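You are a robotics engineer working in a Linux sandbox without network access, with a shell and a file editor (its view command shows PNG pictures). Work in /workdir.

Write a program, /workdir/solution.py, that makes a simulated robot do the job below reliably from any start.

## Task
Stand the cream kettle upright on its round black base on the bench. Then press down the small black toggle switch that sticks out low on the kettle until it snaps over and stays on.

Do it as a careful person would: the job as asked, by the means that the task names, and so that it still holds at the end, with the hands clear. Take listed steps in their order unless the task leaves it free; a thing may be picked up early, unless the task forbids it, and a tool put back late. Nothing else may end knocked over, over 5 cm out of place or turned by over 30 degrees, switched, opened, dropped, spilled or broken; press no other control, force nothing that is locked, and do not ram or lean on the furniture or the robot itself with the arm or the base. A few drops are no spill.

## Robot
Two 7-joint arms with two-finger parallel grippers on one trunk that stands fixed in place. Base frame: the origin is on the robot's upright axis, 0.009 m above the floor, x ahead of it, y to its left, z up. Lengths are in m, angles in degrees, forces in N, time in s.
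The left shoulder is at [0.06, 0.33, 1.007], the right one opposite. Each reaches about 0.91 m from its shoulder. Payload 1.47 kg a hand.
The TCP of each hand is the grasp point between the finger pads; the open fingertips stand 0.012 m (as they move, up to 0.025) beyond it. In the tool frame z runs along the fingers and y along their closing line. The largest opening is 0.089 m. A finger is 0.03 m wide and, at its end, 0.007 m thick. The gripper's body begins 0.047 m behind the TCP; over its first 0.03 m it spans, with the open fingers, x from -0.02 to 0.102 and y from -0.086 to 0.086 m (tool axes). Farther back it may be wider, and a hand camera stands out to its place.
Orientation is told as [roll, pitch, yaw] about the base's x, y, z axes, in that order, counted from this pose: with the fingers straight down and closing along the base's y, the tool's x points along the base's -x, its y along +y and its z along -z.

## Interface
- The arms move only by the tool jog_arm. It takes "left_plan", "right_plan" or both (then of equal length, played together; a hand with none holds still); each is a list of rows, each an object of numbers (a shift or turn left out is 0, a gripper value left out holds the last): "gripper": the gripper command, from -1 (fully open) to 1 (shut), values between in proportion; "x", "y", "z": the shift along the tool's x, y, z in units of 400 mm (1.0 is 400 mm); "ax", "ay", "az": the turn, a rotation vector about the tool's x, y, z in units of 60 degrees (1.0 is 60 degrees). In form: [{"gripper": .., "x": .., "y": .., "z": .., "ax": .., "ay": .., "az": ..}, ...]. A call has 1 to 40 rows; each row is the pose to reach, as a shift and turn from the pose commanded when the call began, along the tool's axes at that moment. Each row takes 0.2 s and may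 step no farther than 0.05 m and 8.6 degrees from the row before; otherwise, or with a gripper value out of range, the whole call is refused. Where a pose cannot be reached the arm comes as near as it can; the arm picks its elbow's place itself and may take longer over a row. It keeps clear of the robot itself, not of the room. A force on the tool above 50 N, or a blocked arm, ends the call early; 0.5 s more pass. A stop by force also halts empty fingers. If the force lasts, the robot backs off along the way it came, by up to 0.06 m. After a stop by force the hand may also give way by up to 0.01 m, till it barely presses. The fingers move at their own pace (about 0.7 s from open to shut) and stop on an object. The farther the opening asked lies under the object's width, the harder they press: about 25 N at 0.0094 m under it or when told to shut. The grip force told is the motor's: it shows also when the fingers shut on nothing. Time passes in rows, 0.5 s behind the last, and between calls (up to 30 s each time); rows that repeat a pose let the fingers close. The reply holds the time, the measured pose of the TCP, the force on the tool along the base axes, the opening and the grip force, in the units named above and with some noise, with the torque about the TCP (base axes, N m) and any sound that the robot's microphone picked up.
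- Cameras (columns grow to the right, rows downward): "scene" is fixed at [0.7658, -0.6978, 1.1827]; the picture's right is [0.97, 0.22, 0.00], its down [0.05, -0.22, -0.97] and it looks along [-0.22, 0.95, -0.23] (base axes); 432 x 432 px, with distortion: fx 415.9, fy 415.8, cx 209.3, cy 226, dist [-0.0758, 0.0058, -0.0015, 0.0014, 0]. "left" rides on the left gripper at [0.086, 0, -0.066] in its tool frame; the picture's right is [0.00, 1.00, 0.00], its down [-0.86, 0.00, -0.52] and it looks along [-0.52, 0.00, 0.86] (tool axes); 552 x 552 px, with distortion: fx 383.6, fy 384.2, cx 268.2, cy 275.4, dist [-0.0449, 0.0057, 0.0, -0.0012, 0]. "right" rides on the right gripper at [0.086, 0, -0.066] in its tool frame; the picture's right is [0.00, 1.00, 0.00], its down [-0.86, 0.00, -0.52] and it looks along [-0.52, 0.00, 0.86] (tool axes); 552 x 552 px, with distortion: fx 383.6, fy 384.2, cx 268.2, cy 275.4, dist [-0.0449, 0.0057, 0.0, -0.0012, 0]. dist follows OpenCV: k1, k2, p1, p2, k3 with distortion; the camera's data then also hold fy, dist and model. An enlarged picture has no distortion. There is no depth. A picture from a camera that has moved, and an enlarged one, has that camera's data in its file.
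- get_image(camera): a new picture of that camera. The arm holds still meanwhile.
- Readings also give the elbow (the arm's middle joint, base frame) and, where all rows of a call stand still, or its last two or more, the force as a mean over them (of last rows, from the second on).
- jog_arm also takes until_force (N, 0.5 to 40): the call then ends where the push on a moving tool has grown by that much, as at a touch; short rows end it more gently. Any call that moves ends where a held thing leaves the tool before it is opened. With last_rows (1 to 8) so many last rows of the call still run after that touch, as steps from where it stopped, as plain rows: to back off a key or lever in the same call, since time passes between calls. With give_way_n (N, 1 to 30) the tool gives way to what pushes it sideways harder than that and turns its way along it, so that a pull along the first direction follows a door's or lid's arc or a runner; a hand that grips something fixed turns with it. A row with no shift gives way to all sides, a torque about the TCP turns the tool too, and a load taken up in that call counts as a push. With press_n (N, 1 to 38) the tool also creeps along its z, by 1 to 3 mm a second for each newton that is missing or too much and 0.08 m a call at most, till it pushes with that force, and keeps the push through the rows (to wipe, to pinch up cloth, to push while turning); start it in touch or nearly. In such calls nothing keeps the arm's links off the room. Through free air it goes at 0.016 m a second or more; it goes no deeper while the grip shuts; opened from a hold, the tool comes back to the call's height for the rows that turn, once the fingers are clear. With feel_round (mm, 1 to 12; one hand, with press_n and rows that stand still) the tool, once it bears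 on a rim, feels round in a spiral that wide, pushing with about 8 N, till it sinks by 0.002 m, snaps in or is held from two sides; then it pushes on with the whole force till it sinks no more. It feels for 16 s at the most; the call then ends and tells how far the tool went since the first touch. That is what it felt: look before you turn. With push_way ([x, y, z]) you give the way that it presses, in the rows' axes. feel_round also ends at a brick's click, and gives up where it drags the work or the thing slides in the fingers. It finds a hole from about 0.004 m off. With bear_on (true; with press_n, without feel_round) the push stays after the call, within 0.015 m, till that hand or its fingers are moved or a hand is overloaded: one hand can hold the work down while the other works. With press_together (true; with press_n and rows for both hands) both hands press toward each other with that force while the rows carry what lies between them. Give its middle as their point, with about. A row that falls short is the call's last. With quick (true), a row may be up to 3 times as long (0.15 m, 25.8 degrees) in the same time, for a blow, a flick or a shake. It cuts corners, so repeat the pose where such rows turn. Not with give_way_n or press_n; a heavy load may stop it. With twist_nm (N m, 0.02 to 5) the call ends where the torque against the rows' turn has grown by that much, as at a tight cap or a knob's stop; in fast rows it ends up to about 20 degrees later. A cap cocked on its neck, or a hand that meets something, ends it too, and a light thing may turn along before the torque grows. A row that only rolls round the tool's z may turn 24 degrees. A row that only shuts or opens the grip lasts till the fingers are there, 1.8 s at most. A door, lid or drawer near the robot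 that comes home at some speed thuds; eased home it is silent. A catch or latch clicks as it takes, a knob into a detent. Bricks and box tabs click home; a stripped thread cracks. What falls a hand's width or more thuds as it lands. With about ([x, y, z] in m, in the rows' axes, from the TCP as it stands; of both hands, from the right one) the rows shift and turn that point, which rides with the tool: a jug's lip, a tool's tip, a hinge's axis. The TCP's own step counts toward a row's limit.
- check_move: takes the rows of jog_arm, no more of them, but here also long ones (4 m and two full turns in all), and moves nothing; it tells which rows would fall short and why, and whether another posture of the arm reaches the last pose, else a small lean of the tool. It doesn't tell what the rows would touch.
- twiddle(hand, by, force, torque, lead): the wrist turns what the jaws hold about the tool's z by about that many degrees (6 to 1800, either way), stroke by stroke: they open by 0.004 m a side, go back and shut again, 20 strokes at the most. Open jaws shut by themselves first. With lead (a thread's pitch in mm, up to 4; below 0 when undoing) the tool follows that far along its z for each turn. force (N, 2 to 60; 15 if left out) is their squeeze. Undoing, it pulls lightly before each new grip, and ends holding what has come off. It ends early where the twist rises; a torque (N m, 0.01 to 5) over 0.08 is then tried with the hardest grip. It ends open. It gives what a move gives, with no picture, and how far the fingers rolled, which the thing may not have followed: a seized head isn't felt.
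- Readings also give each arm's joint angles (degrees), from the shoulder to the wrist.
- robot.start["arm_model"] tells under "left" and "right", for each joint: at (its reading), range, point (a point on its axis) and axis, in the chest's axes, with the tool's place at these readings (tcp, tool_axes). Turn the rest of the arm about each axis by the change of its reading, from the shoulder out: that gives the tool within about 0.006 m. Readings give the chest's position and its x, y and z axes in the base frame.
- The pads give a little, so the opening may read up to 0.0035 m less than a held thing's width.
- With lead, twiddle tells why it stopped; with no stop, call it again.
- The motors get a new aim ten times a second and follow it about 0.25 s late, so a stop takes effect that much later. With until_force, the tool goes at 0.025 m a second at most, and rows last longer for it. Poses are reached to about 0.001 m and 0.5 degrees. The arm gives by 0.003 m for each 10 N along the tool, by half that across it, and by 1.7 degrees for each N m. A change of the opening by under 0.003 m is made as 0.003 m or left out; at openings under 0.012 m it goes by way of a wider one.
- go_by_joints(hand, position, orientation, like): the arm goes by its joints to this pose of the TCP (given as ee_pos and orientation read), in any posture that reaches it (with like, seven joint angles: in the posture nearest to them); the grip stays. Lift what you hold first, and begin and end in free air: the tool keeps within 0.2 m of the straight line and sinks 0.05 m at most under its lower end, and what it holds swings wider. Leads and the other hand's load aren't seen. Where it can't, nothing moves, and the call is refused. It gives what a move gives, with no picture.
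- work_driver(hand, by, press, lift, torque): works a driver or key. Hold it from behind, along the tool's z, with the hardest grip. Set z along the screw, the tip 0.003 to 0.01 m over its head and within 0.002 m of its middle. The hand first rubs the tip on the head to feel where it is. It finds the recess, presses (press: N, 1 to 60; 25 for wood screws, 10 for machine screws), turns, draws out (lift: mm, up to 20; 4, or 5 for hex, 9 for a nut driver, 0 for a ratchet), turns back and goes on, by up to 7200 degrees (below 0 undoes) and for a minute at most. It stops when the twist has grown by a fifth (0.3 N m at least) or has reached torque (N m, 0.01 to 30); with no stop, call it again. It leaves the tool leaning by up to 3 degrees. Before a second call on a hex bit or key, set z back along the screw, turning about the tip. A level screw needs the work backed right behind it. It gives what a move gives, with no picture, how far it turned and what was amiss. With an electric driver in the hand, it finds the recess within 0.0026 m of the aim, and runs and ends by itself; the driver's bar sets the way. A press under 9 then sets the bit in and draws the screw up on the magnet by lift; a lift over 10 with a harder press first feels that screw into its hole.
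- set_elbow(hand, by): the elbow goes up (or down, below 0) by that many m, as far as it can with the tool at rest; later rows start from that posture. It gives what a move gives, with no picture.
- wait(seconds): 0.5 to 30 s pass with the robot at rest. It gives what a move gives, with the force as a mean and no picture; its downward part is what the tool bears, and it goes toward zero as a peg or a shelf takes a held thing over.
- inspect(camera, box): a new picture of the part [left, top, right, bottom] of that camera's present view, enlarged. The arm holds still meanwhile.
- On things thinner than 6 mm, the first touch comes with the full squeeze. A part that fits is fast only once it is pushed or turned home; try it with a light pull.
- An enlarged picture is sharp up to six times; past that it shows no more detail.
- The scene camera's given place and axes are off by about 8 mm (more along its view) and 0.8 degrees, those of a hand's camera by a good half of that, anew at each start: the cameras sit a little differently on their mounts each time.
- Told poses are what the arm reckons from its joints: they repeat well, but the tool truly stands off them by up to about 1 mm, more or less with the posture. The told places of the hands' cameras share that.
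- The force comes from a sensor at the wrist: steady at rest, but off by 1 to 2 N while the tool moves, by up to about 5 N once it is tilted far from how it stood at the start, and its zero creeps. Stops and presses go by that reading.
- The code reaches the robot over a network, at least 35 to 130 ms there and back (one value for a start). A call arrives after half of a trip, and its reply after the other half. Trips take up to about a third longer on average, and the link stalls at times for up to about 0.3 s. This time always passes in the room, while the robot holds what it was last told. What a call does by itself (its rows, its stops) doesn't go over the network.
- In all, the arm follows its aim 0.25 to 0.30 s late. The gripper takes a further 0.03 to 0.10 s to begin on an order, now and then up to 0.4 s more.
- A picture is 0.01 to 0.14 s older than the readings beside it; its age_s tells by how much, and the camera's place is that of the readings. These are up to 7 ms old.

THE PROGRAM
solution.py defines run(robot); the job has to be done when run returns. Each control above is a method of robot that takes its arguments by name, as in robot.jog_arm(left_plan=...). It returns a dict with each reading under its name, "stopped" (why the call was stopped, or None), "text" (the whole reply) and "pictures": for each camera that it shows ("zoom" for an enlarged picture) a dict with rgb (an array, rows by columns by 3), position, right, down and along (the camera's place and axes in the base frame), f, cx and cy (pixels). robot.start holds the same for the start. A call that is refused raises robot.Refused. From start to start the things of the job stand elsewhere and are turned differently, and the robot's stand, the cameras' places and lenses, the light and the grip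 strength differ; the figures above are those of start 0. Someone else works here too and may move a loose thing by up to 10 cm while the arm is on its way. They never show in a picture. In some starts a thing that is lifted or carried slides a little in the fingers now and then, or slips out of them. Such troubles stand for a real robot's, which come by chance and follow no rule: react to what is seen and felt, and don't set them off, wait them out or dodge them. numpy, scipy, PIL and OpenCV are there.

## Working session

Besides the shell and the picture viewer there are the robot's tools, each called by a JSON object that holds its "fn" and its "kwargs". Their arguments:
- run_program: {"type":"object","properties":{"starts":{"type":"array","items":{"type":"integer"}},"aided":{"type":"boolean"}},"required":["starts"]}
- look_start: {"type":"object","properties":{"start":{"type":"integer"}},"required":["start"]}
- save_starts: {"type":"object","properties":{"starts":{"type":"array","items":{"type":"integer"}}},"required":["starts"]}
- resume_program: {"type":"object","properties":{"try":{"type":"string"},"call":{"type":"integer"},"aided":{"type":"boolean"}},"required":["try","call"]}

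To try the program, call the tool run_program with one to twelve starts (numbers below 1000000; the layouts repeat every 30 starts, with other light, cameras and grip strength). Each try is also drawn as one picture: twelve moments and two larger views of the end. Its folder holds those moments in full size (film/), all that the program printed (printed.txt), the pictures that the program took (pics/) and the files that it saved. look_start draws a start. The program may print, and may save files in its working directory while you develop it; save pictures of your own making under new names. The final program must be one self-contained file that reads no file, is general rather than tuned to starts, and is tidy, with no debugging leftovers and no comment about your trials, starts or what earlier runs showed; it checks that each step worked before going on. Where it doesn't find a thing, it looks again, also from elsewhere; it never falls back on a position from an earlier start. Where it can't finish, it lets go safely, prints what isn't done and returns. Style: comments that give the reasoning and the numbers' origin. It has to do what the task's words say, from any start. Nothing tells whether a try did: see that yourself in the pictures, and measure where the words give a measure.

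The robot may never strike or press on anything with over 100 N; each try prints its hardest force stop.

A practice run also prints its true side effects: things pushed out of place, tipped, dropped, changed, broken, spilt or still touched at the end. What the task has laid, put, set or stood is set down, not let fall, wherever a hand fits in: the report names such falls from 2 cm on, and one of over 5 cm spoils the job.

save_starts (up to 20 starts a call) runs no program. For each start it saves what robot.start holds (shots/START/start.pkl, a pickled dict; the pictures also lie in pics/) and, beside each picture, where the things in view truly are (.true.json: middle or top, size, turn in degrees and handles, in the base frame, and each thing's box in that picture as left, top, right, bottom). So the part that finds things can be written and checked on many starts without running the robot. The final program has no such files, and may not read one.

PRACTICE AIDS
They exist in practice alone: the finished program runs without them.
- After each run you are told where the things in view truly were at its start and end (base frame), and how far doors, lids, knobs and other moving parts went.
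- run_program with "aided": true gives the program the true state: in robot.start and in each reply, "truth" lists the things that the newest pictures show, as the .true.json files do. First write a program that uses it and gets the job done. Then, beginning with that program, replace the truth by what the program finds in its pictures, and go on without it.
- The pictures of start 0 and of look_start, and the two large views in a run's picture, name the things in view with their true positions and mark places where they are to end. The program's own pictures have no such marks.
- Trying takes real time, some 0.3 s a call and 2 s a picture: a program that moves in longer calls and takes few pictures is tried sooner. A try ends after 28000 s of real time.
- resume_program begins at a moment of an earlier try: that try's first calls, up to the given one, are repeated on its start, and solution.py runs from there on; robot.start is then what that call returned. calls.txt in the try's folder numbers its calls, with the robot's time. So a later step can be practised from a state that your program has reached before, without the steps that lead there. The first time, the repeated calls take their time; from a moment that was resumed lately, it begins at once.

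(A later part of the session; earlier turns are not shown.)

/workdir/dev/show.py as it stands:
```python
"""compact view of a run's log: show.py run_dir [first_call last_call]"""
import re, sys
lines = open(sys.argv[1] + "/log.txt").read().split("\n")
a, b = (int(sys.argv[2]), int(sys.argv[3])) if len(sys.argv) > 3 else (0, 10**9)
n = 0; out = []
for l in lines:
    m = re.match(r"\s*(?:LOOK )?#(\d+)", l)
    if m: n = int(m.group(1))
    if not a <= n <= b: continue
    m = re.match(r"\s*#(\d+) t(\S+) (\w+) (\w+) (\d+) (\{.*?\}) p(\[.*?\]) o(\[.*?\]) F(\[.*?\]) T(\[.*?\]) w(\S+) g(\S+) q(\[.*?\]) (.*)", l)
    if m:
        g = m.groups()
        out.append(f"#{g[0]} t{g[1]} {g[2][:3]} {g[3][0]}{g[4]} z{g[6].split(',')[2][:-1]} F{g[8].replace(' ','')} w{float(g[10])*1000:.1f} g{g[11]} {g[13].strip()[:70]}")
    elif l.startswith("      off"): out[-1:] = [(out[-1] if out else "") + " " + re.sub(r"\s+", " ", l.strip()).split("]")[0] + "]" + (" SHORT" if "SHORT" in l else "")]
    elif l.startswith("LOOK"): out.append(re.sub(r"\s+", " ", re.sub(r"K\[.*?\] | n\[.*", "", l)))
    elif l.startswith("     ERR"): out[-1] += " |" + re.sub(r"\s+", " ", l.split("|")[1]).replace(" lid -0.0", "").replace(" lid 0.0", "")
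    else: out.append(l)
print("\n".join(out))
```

```bash
cd /workdir && python3 dev/show.py runs/010_start0 21 200 | cut -c1-900
```

```text
LOOK #23 5v 0.1s ok yaw -40.3 tilt 0.1 rel[ 59.6 298.5 0.2] sw 0.0 seated False sup [0.86, 0.96, 0.82, 0.94] | true rel[ 59. 299.5 -0.4] tilt 0 sw -0.0
CHECK {'stopped': None, 'text': 'every row is in reach', 'every row is in reach': '', 'truth': [{'name': 'kettle', 'centre': [0.76, 0.142, 0.939], 'size': [0.219, 0.156, 0.196], 'yaw': -40.0, 'tilt': 0, 'foot_top_z': [0.841, 1.037], 'handles': [[0.832, 0.081, 0.954]]}, {'name': 'kettle base', 'top': [0.677, -0.137, 0.858], 'size': [0.02, 0.02], 'yaw': 1.0}, {'name': 'kettle switch', 'centre': [0.716, 0.053, 0.863], 'handles': [[0.715, 0.048, 0.867]], 'moves': 'turns', 'axis': [0.98, -0.18, 0.0], 'pivot': [0.723, 0.091, 0.863], 'now': -0.0, 'shut_open': [0.0, 14.0]}, {'name': 'kettle lid', 'centre': [0.739, 0.161, 1.04], 'handles': [[0.726, 0.171, 1.064]], 'moves': 'turns', 'axis': [0.65, 0.76, 0.0], 'pivot': [0.783, 0.123, 1.04], 'now': -0.0, 'shut_open': [0.0, 82.0]}, {'name': 'kettle base', 'centre': [0.677, -0.137, 0.853], 'size': [0.179, 0.179, 0.023], 'yaw': -179.0, 'tilt': 0, 'foot
CHECK {'stopped': None, 'text': 'right hand would fall short: row 3 (row 3: the arm is stretched; short by 0.244 m and 0.0 degrees; no clear posture reaches the last pose from here)', 'right hand would fall short': 'row 3 (row 3: the arm is stretched; short by 0.244 m and 0.0 degrees; no clear posture reaches the last pose from here)', 'truth': [{'name': 'kettle', 'centre': [0.76, 0.142, 0.939], 'size': [0.219, 0.156, 0.196], 'yaw': -40.0, 'tilt': 0, 'foot_top_z': [0.841, 1.037], 'handles': [[0.832, 0.081, 0.954]]}, {'name': 'kettle base', 'top': [0.677, -0.137, 0.858], 'size': [0.02, 0.02], 'yaw':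 1.0}, {'name': 'kettle switch', 'centre': [0.716, 0.053, 0.863], 'handles': [[0.715, 0.048, 0.867]], 'moves': 'turns', 'axis': [0.98, -0.18, 0.0], 'pivot': [0.723, 0.091, 0.863], 'now': -0.0, 'shut_open': [0.0, 14.0]}, {'name': 'kettle lid', 'centre': [0.739, 0.161, 1.04], 'handles': [[0.726, 
TRIAL 22
#26 t29.6 jog r2 z 1.0002 F[0.3,0.3,-0.2] w60.0 g0.1  off [-0.8 -0.8 0.1]
#27 t30.6 wai r0 z 1.0005 F[0.1,0.3,-0.1] w60.0 g0.1 
#28 t34.4 jog r3 z 0.9702 F[0.1,0.2,-0.3] w60.0 g0.1  off [-0. -1.6 -0.1]
#29 t36.0 jog r4 z 0.9711 F[2.5,-1.2,1.2] w41.5 g24.2  off [-0.3 -1.7 0.8]
#30 t38.6 jog r6 z 1.0004 F[0.2,0.2,-13.7] w41.5 g24.2  off [-0.7 -1.3 0.1]
LOOK #35 5v 0.1s ok yaw -40.5 tilt 2.3 rel[ 55.4 301.8 34.1] sw 0.1 seated False sup [0.89, 0.93, 0.81, 0.96] | true rel[ 55.9 302.8 33.9] tilt 2 sw 0.0
#36 t41.6 jog r9 z 1.0018 F[0.2,0.2,-13.8] w42.0 g24.2  off [-0.8 -0.8 1.5]
#37 t44.1 jog r9 z 1.0 F[0.2,0.3,-13.8] w42.0 g24.5  off [-0.9 -0.9 -0.3]
#38 t59.7 wai r0 z 1.0001 F[0.3,0.3,-13.9] w42.0 g24.1 
LOOK #43 5v 0.1s ok yaw -40.6 tilt 2.1 rel[ 55.4 302. 33.5] sw 0.1 seated False sup [0.88, 0.93, 0.82, 0.96] | true rel[ 55.2 303.7 32.8] tilt 2 sw 0.0
#44 t61.3 wai r0 z 1.0001 F[0.3,0.1,-13.9] w42.0 g24.9 
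#45 t66.3 jog r25 z 0.9691 F[1.4,-0.5,-6.7] w42.0 g24.6 stopped in row 22 (right hand): the force on the tool changed by as mu off [-0.4 -1.5 18.8] SHORT
#46 t67.4 wai r0 z 0.9695 F[0.9,-0.6,-8.6] w42.0 g24.4 
#47 t68.1 jog r1 z 0.9693 F[1.2,-0.6,-7.4] w42.0 g24.4  off [-0.2 0.3 1.7]
#48 t69.2 wai r0 z 0.9693 F[1.5,-0.5,-6.2] w42.0 g24.3 
#49 t70.0 jog r1 z 0.9693 F[2.0,-1.5,-3.9] w42.0 g24.9  off [-0.2 0.4 3.2]
#50 t71.0 wai r0 z 0.9693 F[2.2,-1.4,-3.6] w42.0 g24.5 
#51 t71.8 jog r1 z 0.9692 F[2.3,-1.9,-1.9] w42.0 g24.5  off [-0.1 0.3 4.6]
#52 t72.8 wai r0 z 0.9692 F[2.4,-1.9,-2.0] w42.0 g24.5 
#53 t76.2 jog r4 z 0.965 F[0.3,0.1,-0.1] w60.3 g0.0  off [ 1.2 -0.5 0.4]
#54 t80.2 jog r4 z 0.9861 F[0.4,0.2,-0.2] w60.3 g0.1  off [-0.3 0.8 -4. ]
LOOK #59 5v 0.1s ok yaw -38.9 tilt 0.1 rel[ 57.1 299.7 0.2] sw -0.1 seated False sup [0.87, 0.95, 0.84, 0.97] | true rel[ 56.5 301. -0.4] tilt 0 sw 0.0
TRIAL 0
#60 t82.2 jog r4 z 0.9682 F[0.0,0.3,0.0] w60.3 g0.1  off [-0. 0.1 -0.4]
#61 t83.2 wai r0 z 0.9687 F[0.3,0.3,-0.1] w60.3 g0.1 
#62 t87.0 jog r3 z 0.9683 F[0.1,0.3,-0.2] w60.3 g0.0  off [ 0. -1. -0.4]
#63 t88.8 jog r4 z 0.9686 F[0.4,-1.4,-0.3] w42.0 g23.6  off [ 0.2 -0.3 -0.1]
#64 t90.8 jog r6 z 0.9927 F[0.2,0.1,-14.1] w42.3 g24.1  off [ 0.4 -1. -6. ]
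LOOK #69 5v 0.1s ok yaw -39.2 tilt 1.4 rel[ 55.8 302.1 28.2] sw 0.2 seated False sup [0.85, 0.9, 0.78, 0.91] | true rel[ 55.8 302.6 27.4] tilt 1 sw 0.0
#70 t93.9 jog r9 z 0.9957 F[0.3,0.0,-14.0] w42.3 g24.6  off [ 0.6 -1.3 -3. ]
#71 t97.2 jog r9 z 0.998 F[0.1,0.0,-14.2] w42.3 g25.6  off [-0.7 -0. -0.7]
#72 t112.7 wai r0 z 0.9975 F[0.1,0.2,-14.2] w42.9 g24.8 
LOOK #77 5v 0.1s ok yaw -39.4 tilt 1.3 rel[ 54.8 302. 31.7] sw 0.3 seated False sup [0.84, 0.89, 0.81, 0.92] | true rel[ 55. 303.4 31.3] tilt 1 sw 0.0
#78 t114.4 wai r0 z 0.9975 F[0.2,0.2,-14.3] w42.9 g25.4 
#79 t119.3 jog r25 z 0.9677 F[0.9,-0.3,-8.2] w42.9 g24.6 stopped in row 22 (right hand): the force on the tool changed by as mu off [ 0.1 -0. 19. ] SHORT
#80 t120.4 wai r0 z 0.9679 F[1.3,-0.8,-8.2] w42.9 g24.9 
#81 t121.2 jog r1 z 0.9677 F[1.3,0.0,-7.3] w42.9 g25.1  off [-0.3 0.3 1.5]
#82 t122.2 wai r0 z 0.9677 F[1.7,-0.4,-6.2] w42.9 g24.7 
#83 t123.0 jog r1 z 0.9676 F[2.3,-1.0,-3.3] w42.9 g25.4  off [-0.3 0. 2.9]
#84 t124.1 wai r0 z 0.9676 F[2.3,-1.3,-2.1] w42.9 g24.5 
#85 t127.0 jog r4 z 0.9634 F[0.0,0.2,-0.3] w60.0 g0.0  off [ 0.5 -0.9 -1.3]
#86 t131.0 jog r4 z 0.955 F[0.2,0.1,-0.3] w60.0 g0.1  off [-0.5 -0.5 -4.9]
LOOK #91 5v 0.1s ok yaw -38.3 tilt 0.0 rel[ 55.3 300.1 0.2] sw 0.1 seated False sup [0.86, 0.96, 0.77, 0.88] | true rel[ 55.2 301.6 -0.4] tilt 0 sw 0.0
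#92 t141.8 jog r9 z 1.1939 F[0.1,0.3,-0.6] w60.0 g0.0  off [ 1. -0.4 0.5]
```

```bash
cd /workdir && ls -la . src dev runs && cat src/a_head.py src/b_arm.py
```

```text
.:
total 104
drwxr-xr-x  9 agent agent  4096 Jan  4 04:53 .
drwxr-xr-x 22 root  root   4096 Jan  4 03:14 ..
drwxr-xr-x  2 agent agent  4096 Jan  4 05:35 __pycache__
drwxr-xr-x  2 agent agent  4096 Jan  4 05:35 dev
drwxr-xr-x  2 agent agent  4096 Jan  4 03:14 pics
drwxr-xr-x 15 agent agent  4096 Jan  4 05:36 runs
drwxr-xr-x 32 agent agent  4096 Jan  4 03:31 shots
-rw-r--r--  1 agent agent 68208 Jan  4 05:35 solution.py
drwxr-xr-x  2 agent agent  4096 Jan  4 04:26 src
drwxr-xr-x  3 agent agent  4096 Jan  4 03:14 start0

dev:
total 3664
drwxr-xr-x 2 agent agent    4096 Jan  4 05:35 .
drwxr-xr-x 9 agent agent    4096 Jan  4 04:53 ..
-rw-r--r-- 1 agent agent    1304 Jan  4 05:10 bare.py
-rwxr-xr-x 1 agent agent     217 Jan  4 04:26 build.sh
-rw-r--r-- 1 agent agent     515 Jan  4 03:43 cam.py
-rw-r--r-- 1 agent agent    1782 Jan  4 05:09 cover.py
-rw-r--r-- 1 agent agent    1080 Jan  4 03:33 e1.py
-rw-r--r-- 1 agent agent    1158 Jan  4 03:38 e2.py
-rw-r--r-- 1 agent agent     953 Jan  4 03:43 e3.py
-rw-r--r-- 1 agent agent    1372 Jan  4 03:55 e4.py
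-rw-r--r-- 1 agent agent    1879 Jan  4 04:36 e5.py
-rw-r--r-- 1 agent agent    1807 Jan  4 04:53 e6.py
-rw-r--r-- 1 agent agent    1455 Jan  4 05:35 e7.py
-rw-r--r-- 1 agent agent    8762 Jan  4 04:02 fitdims.py
-rw-r--r-- 1 agent agent    4787 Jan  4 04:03 lib.py
-rw-r--r-- 1 agent agent 1139299 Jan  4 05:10 m1.png
-rw-r--r-- 1 agent agent 2490766 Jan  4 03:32 m2.png
-rw-r--r-- 1 agent agent     558 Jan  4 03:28 mont.py
-rw-r--r-- 1 agent agent     976 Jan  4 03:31 overview.py
-rw-r--r-- 1 agent agent     743 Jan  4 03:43 rect.py
-rw-r--r-- 1 agent agent    1169 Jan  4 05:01 show.py
-rw-r--r-- 1 agent agent    2157 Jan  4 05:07 tp.py
-rw-r--r-- 1 agent agent     337 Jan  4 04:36 tp2.py
-rw-r--r-- 1 agent agent    1349 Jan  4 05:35 tv.py
-rw-r--r-- 1 agent agent     725 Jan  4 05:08 why.py
-rw-r--r-- 1 agent agent     806 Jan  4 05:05 why2.py
-rw-r--r-- 1 agent agent    3171 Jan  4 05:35 wrap.py

runs:
total 60
drwxr-xr-x 15 agent agent 4096 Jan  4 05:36 .
drwxr-xr-x  9 agent agent 4096 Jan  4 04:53 ..
drwxr-xr-x  4 agent agent 4096 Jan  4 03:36 003_start1
drwxr-xr-x  4 agent agent 4096 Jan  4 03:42 004_start2
drwxr-xr-x  4 agent agent 4096 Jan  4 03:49 005_start2
drwxr-xr-x  4 agent agent 4096 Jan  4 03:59 006_start0
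drwxr-xr-x  4 agent agent 4096 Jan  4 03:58 006_start14
drwxr-xr-x  4 agent agent 4096 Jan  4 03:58 006_start21
drwxr-xr-x  4 agent agent 4096 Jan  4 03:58 006_start25
drwxr-xr-x  4 agent agent 4096 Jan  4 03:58 006_start5
drwxr-xr-x  4 agent agent 4096 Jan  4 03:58 006_start8
drwxr-xr-x  4 agent agent 4096 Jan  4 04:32 007_start0
drwxr-xr-x  4 agent agent 4096 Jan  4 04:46 008_start0
drwxr-xr-x  4 agent agent 4096 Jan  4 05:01 009_start0
drwxr-xr-x  4 agent agent 4096 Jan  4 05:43 010_start0

src:
total 80
drwxr-xr-x 2 agent agent  4096 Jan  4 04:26 .
drwxr-xr-x 9 agent agent  4096 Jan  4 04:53 ..
-rw-r--r-- 1 agent agent  5761 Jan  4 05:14 a_head.py
-rw-r--r-- 1 agent agent  7944 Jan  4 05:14 b_arm.py
-rw-r--r-- 1 agent agent 23265 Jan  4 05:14 c_vision.py
-rw-r--r-- 1 agent agent 13185 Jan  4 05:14 d_plan.py
-rw-r--r-- 1 agent agent 13427 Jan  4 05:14 e_job.py
"""Stand the kettle on its base, then press its switch down.

The kettle weighs about 14 N and a hand squeezes with about 25 N, so a plain
pinch on the handle lets it swing.  The hand therefore comes in from the side,
puts one finger through the handle and grips its upright askew: the fingers'
edges then bear far enough apart to hold the kettle level.

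That grip needs the handle to lie across the arm, so a small planner picks the
hand, the side and the turn in which the kettle is set down, with a stop on the
bench or a slide over it where one carry can't do the job.  Kettle and base are
found by fitting their black outlines to the pictures of all three cameras; the
same fit works out how each camera really sits on its mount.

Lengths are in m, forces in N and angles in degrees, unless a comment says otherwise.
"""
from collections import namedtuple
from functools import cache

import cv2
import numpy as np
from scipy.interpolate import CubicSpline
from scipy.ndimage import map_coordinates, maximum_filter
from scipy.spatial.transform import Rotation

HANDS = ("left", "right")
CAMERAS = HANDS + ("scene",)
UP = np.array([0.0, 0.0, 1.0])

# Shape of the kettle, measured from calibrated pictures.  Its frame has the origin
# in the middle of the foot, z up and x toward the handle.
FOOT_RADIUS = 0.078
BAND_TOP = 0.0145                           # the black band round the foot ends here
TOP_RADIUS, BODY_TOP = 0.0605, 0.193        # the cream body is a cone up to here
LID_MIDDLE, LID_AXES = np.array([0, 0, 0.1978]), np.array([0.0584, 0.0584, 0.0067])
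KNOB_MIDDLE, KNOB_AXES = np.array([-0.0128, 0, 0.2211]), np.array([0.0114, 0.0114, 0.0038])
KETTLE_HEIGHT, KETTLE_SPAN = 0.225, 0.138   # top of the knob; outside of the handle
TUBE_RADIUS = 0.0112
HANDLE_LINE = CubicSpline(                  # middle line of the handle, from the top down
    [0, 0.028, 0.052, 0.073, 0.115, 0.152, 0.174, 0.194, 0.217],
    [[0.0614, 0, 0.1743], [0.0966, 0, 0.1775], [0.1122, 0, 0.1704], [0.1194, 0, 0.1597],
     [0.1236, 0, 0.1129], [0.1257, 0, 0.0699], [0.1216, 0, 0.0551], [0.1088, 0, 0.0438],
     [0.0774, 0, 0.0356]], bc_type="natural")
GAUGE_BEARINGS, GAUGE_HEIGHTS = (-112.3, -92.0), (0.0311, 0.1425)   # the dark water gauge
SWITCH_BEARING = -60.0                      # from the handle
SWITCH_PIVOT = (0.072, 0.022)               # radius and height
SWITCH_TRAVEL = 14.0                        # from off to on
PADDLE_RADII, PADDLE_HALF_WIDTH = (0.099, 0.1255), 0.0124
PADDLE_OUTLINE = (0.0184, 0.0218)           # heights of the outline of its rounded edges
PADDLE_TOP = 0.0255

# The base is a dish whose floor is as wide as the kettle's foot.
BASE_RADIUS, BASE_OUTLINE_TOP = 0.0895, 0.0206
BASE_RIM, BASE_FLOOR = 0.023, 0.0166

# Ahead of the robot at the usual height of a work bench.  It only centres the first search.
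WORK_PLACE = np.array([0.75, 0.0, 0.85])


class Trouble(Exception):
    """A step did not work, but the job may go on after a new look."""


class GiveUp(Exception):
    """The job can't be finished."""


# ---------------------------------------------------------------- geometry

def unit(v):
    return v / (np.linalg.norm(v, axis=-1, keepdims=True) + 1e-12)


def heading(degrees):
    """Level unit vectors at these bearings."""
    a = np.radians(degrees)
    return np.stack([np.cos(a), np.sin(a), np.zeros_like(a)], axis=-1)


def bearing(v):
    return np.degrees(np.arctan2(v[..., 1], v[..., 0]))


def level_norm(v):
    return np.hypot(v[..., 0], v[..., 1])


def wrap(degrees):
    return (degrees + 180.0) % 360.0 - 180.0


def turn(axis, degrees):
    return Rotation.from_rotvec(np.multiply.outer(degrees, axis), degrees=True).as_matrix()


def body_radius(height):
    return FOOT_RADIUS + (TOP_RADIUS - FOOT_RADIUS) * (height - BAND_TOP) / (BODY_TOP - BAND_TOP)


class Pose(namedtuple("Pose", "p R")):
    """A place and axes (as columns)."""

    def __matmul__(self, other):
        return Pose(self.p + self.R @ other.p, self.R @ other.R)

    def inverse(self):
        return Pose(-self.R.T @ self.p, self.R.T)

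    def apply(self, points):
        return points @ self.R.T + self.p

    def shifted(self, by):
        return Pose(self.p + by, self.R)

    def backed(self, by):
        """This tool pose, drawn back along its fingers."""
        return self.shifted(-by * self.R[:, 2])

    def turn_to(self, other):
        """Rotation vector to the other pose, in this one's axes."""
        return Rotation.from_matrix(self.R.T @ other.R).as_rotvec(degrees=True)

    def toward(self, other, share):
        part = Rotation.from_rotvec(share * self.turn_to(other), degrees=True).as_matrix()
        return Pose(self.p + share * (other.p - self.p), self.R @ part)

    @property
    def yaw(self):
        return float(bearing(self.R[:, 0]))

    @property
    def tilt(self):
        return float(np.degrees(np.arccos(min(1.0, self.R[2, 2]))))


def upright(place, yaw):
    return Pose(np.array(place, float), turn(UP, yaw))


def tool_axes(course, dip, roll=0.0):
    """Fingers along this bearing and dipped by so much; at roll 0 the camera is on top."""
    down, ahead = np.sin(np.radians(dip)), np.cos(np.radians(dip))
    z = ahead * heading(course) - down * UP
    x = down * heading(course) + ahead * UP
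    return np.column_stack([x, np.cross(z, x), z]) @ turn(UP, roll)


def fill_in(poses, step, swing):
    """The way through these poses in steps of at most this length and turn, without the first."""
    way = []
    for a, b in zip(poses, poses[1:]):
        count = max(np.linalg.norm(b.p - a.p) / step, np.linalg.norm(a.turn_to(b)) / swing)
        count = max(1, int(np.ceil(count - 1e-6)))
        way += [a.toward(b, (i + 1) / count) for i in range(count)]
    return way


# ---------------------------------------------------------------- the arms

FINGERS_DOWN = np.diag([-1.0, 1.0, -1.0])   # the tool's axes at orientation [0, 0, 0]
FULL_OPENING = 0.089
FINGERTIP = 0.025                           # shut fingers end this far beyond the TCP

# Balls that cover the hand, as x, y, z in the tool frame and radius: the gripper's
# body, the wrist behind it and the camera.  Sizes are from the robot's description.
HAND_BALLS = np.array([[0, 0, -0.085, 0.05], [0, 0, -0.135, 0.052], [0, 0, -0.19, 0.05],
                       [0, 0, -0.245, 0.055], [0.088, 0, -0.07, 0.028], [0.055, 0, -0.1, 0.025]])
# The same for one finger and its links, with y counted from the pad.
FINGER_BALLS = np.array([[x, y, z, r] for x in (-0.008, 0.008) for y, z, r in
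                         [(0.004, 0.016, 0.011), (0.006, 0.002, 0.012), (0.011, -0.014, 0.015),
                          (0.022, -0.032, 0.02), (0.03, -0.055, 0.02)]])
# Radii of the balls along upper arm and forearm, which thins toward the wrist.
LINK_RADII = np.array([0.065, 0.065, 0.065, 0.065, 0.065, 0.06, 0.055, 0.05, 0.047])


def finger_balls(opening):
    finger = FINGER_BALLS + [0, opening / 2, 0, 0]
    return np.vstack([finger, finger * [1, -1, 1, 1]])


class Chain:
    """Kinematics of one arm, for many postures at once.  Joint angles are in radians."""

    def __init__(self, start, hand):
        model = start["arm_model"][hand]
        chest = Pose(np.array(start["chest position"]), np.array(start["chest axes"]).T)
        self.rest = np.radians(model["at"])
        self.low, self.high = np.radians(model["range"]).T
        self.points = chest.apply(np.array(model["point"]))
        self.axes = unit(np.array(model["axis"]) @ chest.R.T)
        axes = Rotation.from_matrix(chest.R @ np.array(model["tool_axes"]).T).as_matrix()
        self.tool = Pose(chest.apply(np.array(model["tcp"])), axes)
        self.shoulder, elbow, wrist = self.points[[1, 3, 5]]
        self.stretch = np.linalg.norm(elbow - self.shoulder) + np.linalg.norm(wrist - elbow)
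        offset = self.tool.inverse().apply(wrist)
        self.wrist_back, self.wrist_aside = -offset[2], np.hypot(offset[0], offset[1])

    def forward(self, q):
        """TCP, tool axes, and each joint's point and axis."""
        R, shift = np.tile(np.eye(3), (len(q), 1, 1)), np.zeros((len(q), 3))
        points, axes = [], []
        for point, axis, angle in zip(self.points, self.axes, (q - self.rest).T):
            points.append(R @ point + shift)
            axes.append(R @ axis)
            cross = np.cross(np.eye(3), axis)
            R = R @ (np.eye(3) + np.multiply.outer(np.sin(angle), cross)
                     + np.multiply.outer(1 - np.cos(angle), cross @ cross))
            shift = points[-1] - R @ point
        return R @ self.tool.p + shift, R @ self.tool.R, np.stack(points, 1), np.stack(axes, 1)

    def solve(self, q, pose, rounds):
        """Least joint motion toward a pose, which is also how the robot jogs.  Tells which got there."""
        for _ in range(rounds):
            tcp, R, points, axes = self.forward(q)
            twist = Rotation.from_matrix(pose.R @ R.transpose(0, 2, 1)).as_rotvec()
            error = np.hstack([pose.p - tcp, 0.3 * twist])      # a radian counts as 0.3 m
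            J = np.concatenate([np.cross(axes, tcp[:, None] - points), 0.3 * axes], axis=2)
            pull = np.linalg.solve(J.transpose(0, 2, 1) @ J + 1e-4 * np.eye(6), error[..., None])
            move = (J @ pull)[..., 0]
            move /= np.maximum(1.0, np.abs(move).max(axis=1, keepdims=True) / 0.5)
            q = np.clip(q + move, self.low, self.high)
        return q, np.linalg.norm(error, axis=1) < 0.001

    def joint_room(self, q):
        """Degrees to the nearest end of a joint's range."""
        return np.degrees(np.minimum(q - self.low, self.high - q).min(axis=-1))

    def spare_reach(self, tcp, along):
        """How much farther the arm could stretch with the TCP here and the fingers along this way."""
        span = tcp - self.wrist_back * along - self.shoulder
        ahead = np.sum(span * along, axis=-1)
        aside = np.sqrt(np.maximum(np.sum(span * span, axis=-1) - ahead ** 2, 0.0))
        return self.stretch - np.hypot(ahead, aside - self.wrist_aside)

    def balls(self, q, opening=FULL_OPENING):
        """Middles and radii of balls that cover the arm: links first, then the hand, then the fingers."""
        tcp, R, points, _ = self.forward(q)
        shoulder, elbow, wrist = points[:, 1], points[:, 3], points[:, 5]
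        links = [shoulder + s * (elbow - shoulder) for s in (0.0, 0.33, 0.67)]
        links += [elbow + s * (wrist - elbow) for s in np.linspace(0, 1, 6)]
        hand = np.vstack([HAND_BALLS, finger_balls(opening)])
        middles = np.concatenate([np.stack(links, 1), tcp[:, None] + hand[:, :3] @ R.transpose(0, 2, 1)], 1)
        return middles, np.concatenate([LINK_RADII, hand[:, 3]])


class Arm:
    """One arm: its latest readings and its moves, by poses in the base frame."""

    def __init__(self, robot, hand, readings):
        self.robot, self.hand, self.readings = robot, hand, readings
        self.chain = Chain(robot.start, hand)
        self.side = 1.0 if hand == "left" else -1.0
        self.aim = self.pose                # rows count from the pose last commanded

    def read(self, name):
        return np.array(self.readings[f"{self.hand}_{name}"], float)

    @property
    def pose(self):
        R = Rotation.from_euler("xyz", self.read("orientation"), degrees=True).as_matrix()
        return Pose(self.read("ee_pos"), R @ FINGERS_DOWN)

    @property
    def joints(self):
        return np.radians(self.read("joint angles"))

    def balls(self):
        middles, radii = self.chain.balls(self.joints[None], float(self.read("width")))
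        return middles[0], radii

    def feel(self):
        """The force on the tool at rest."""
        self.readings.update(self.robot.wait(seconds=0.5))
        return self.read("contact_force")

    def play(self, way, opening=None, **options):
        """One row for each pose.  True if the arm got to the last one."""
        for first in range(0, len(way), 40):
            part, rows = way[first:first + 40], []
            for pose in part:
                # jog_arm counts in units of 0.4 m and 60 degrees.
                values = np.r_[self.aim.R.T @ (pose.p - self.aim.p) / 0.4, self.aim.turn_to(pose) / 60]
                rows.append(dict(zip(("x", "y", "z", "ax", "ay", "az"), values.tolist())))
                if opening is not None:
                    rows[-1]["gripper"] = 1 - 2 * opening / FULL_OPENING
            self.readings.update(self.robot.jog_arm(**{f"{self.hand}_plan": rows}, **options))
            self.aim = self.pose if self.readings["stopped"] else part[-1]
            # A full load bends the arm by about 5 mm and 2 degrees; more means it fell short.
            if (self.readings["stopped"] or np.linalg.norm(self.pose.p - self.aim.p) > 0.012
                    or np.linalg.norm(self.pose.turn_to(self.aim)) > 5):
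                return False
        return True

    def move(self, *poses, step=0.03, swing=6.0, **options):
        return self.play(fill_in([self.aim, *poses], step, swing), **options)

    def set_fingers(self, opening):
        self.play([self.aim] * 4, opening)

    def swing_to(self, pose, posture):
        """Go by the joints, through free air.  False if the robot finds no such way."""
        orientation = Rotation.from_matrix(pose.R @ FINGERS_DOWN).as_euler("xyz", degrees=True)
        try:
            self.readings.update(self.robot.go_by_joints(
                hand=self.hand, position=pose.p.tolist(), orientation=orientation.tolist(),
                like=np.degrees(posture).tolist()))
        except self.robot.Refused:
            return False
        self.aim = self.pose
        return np.linalg.norm(self.aim.p - pose.p) < 0.01
```

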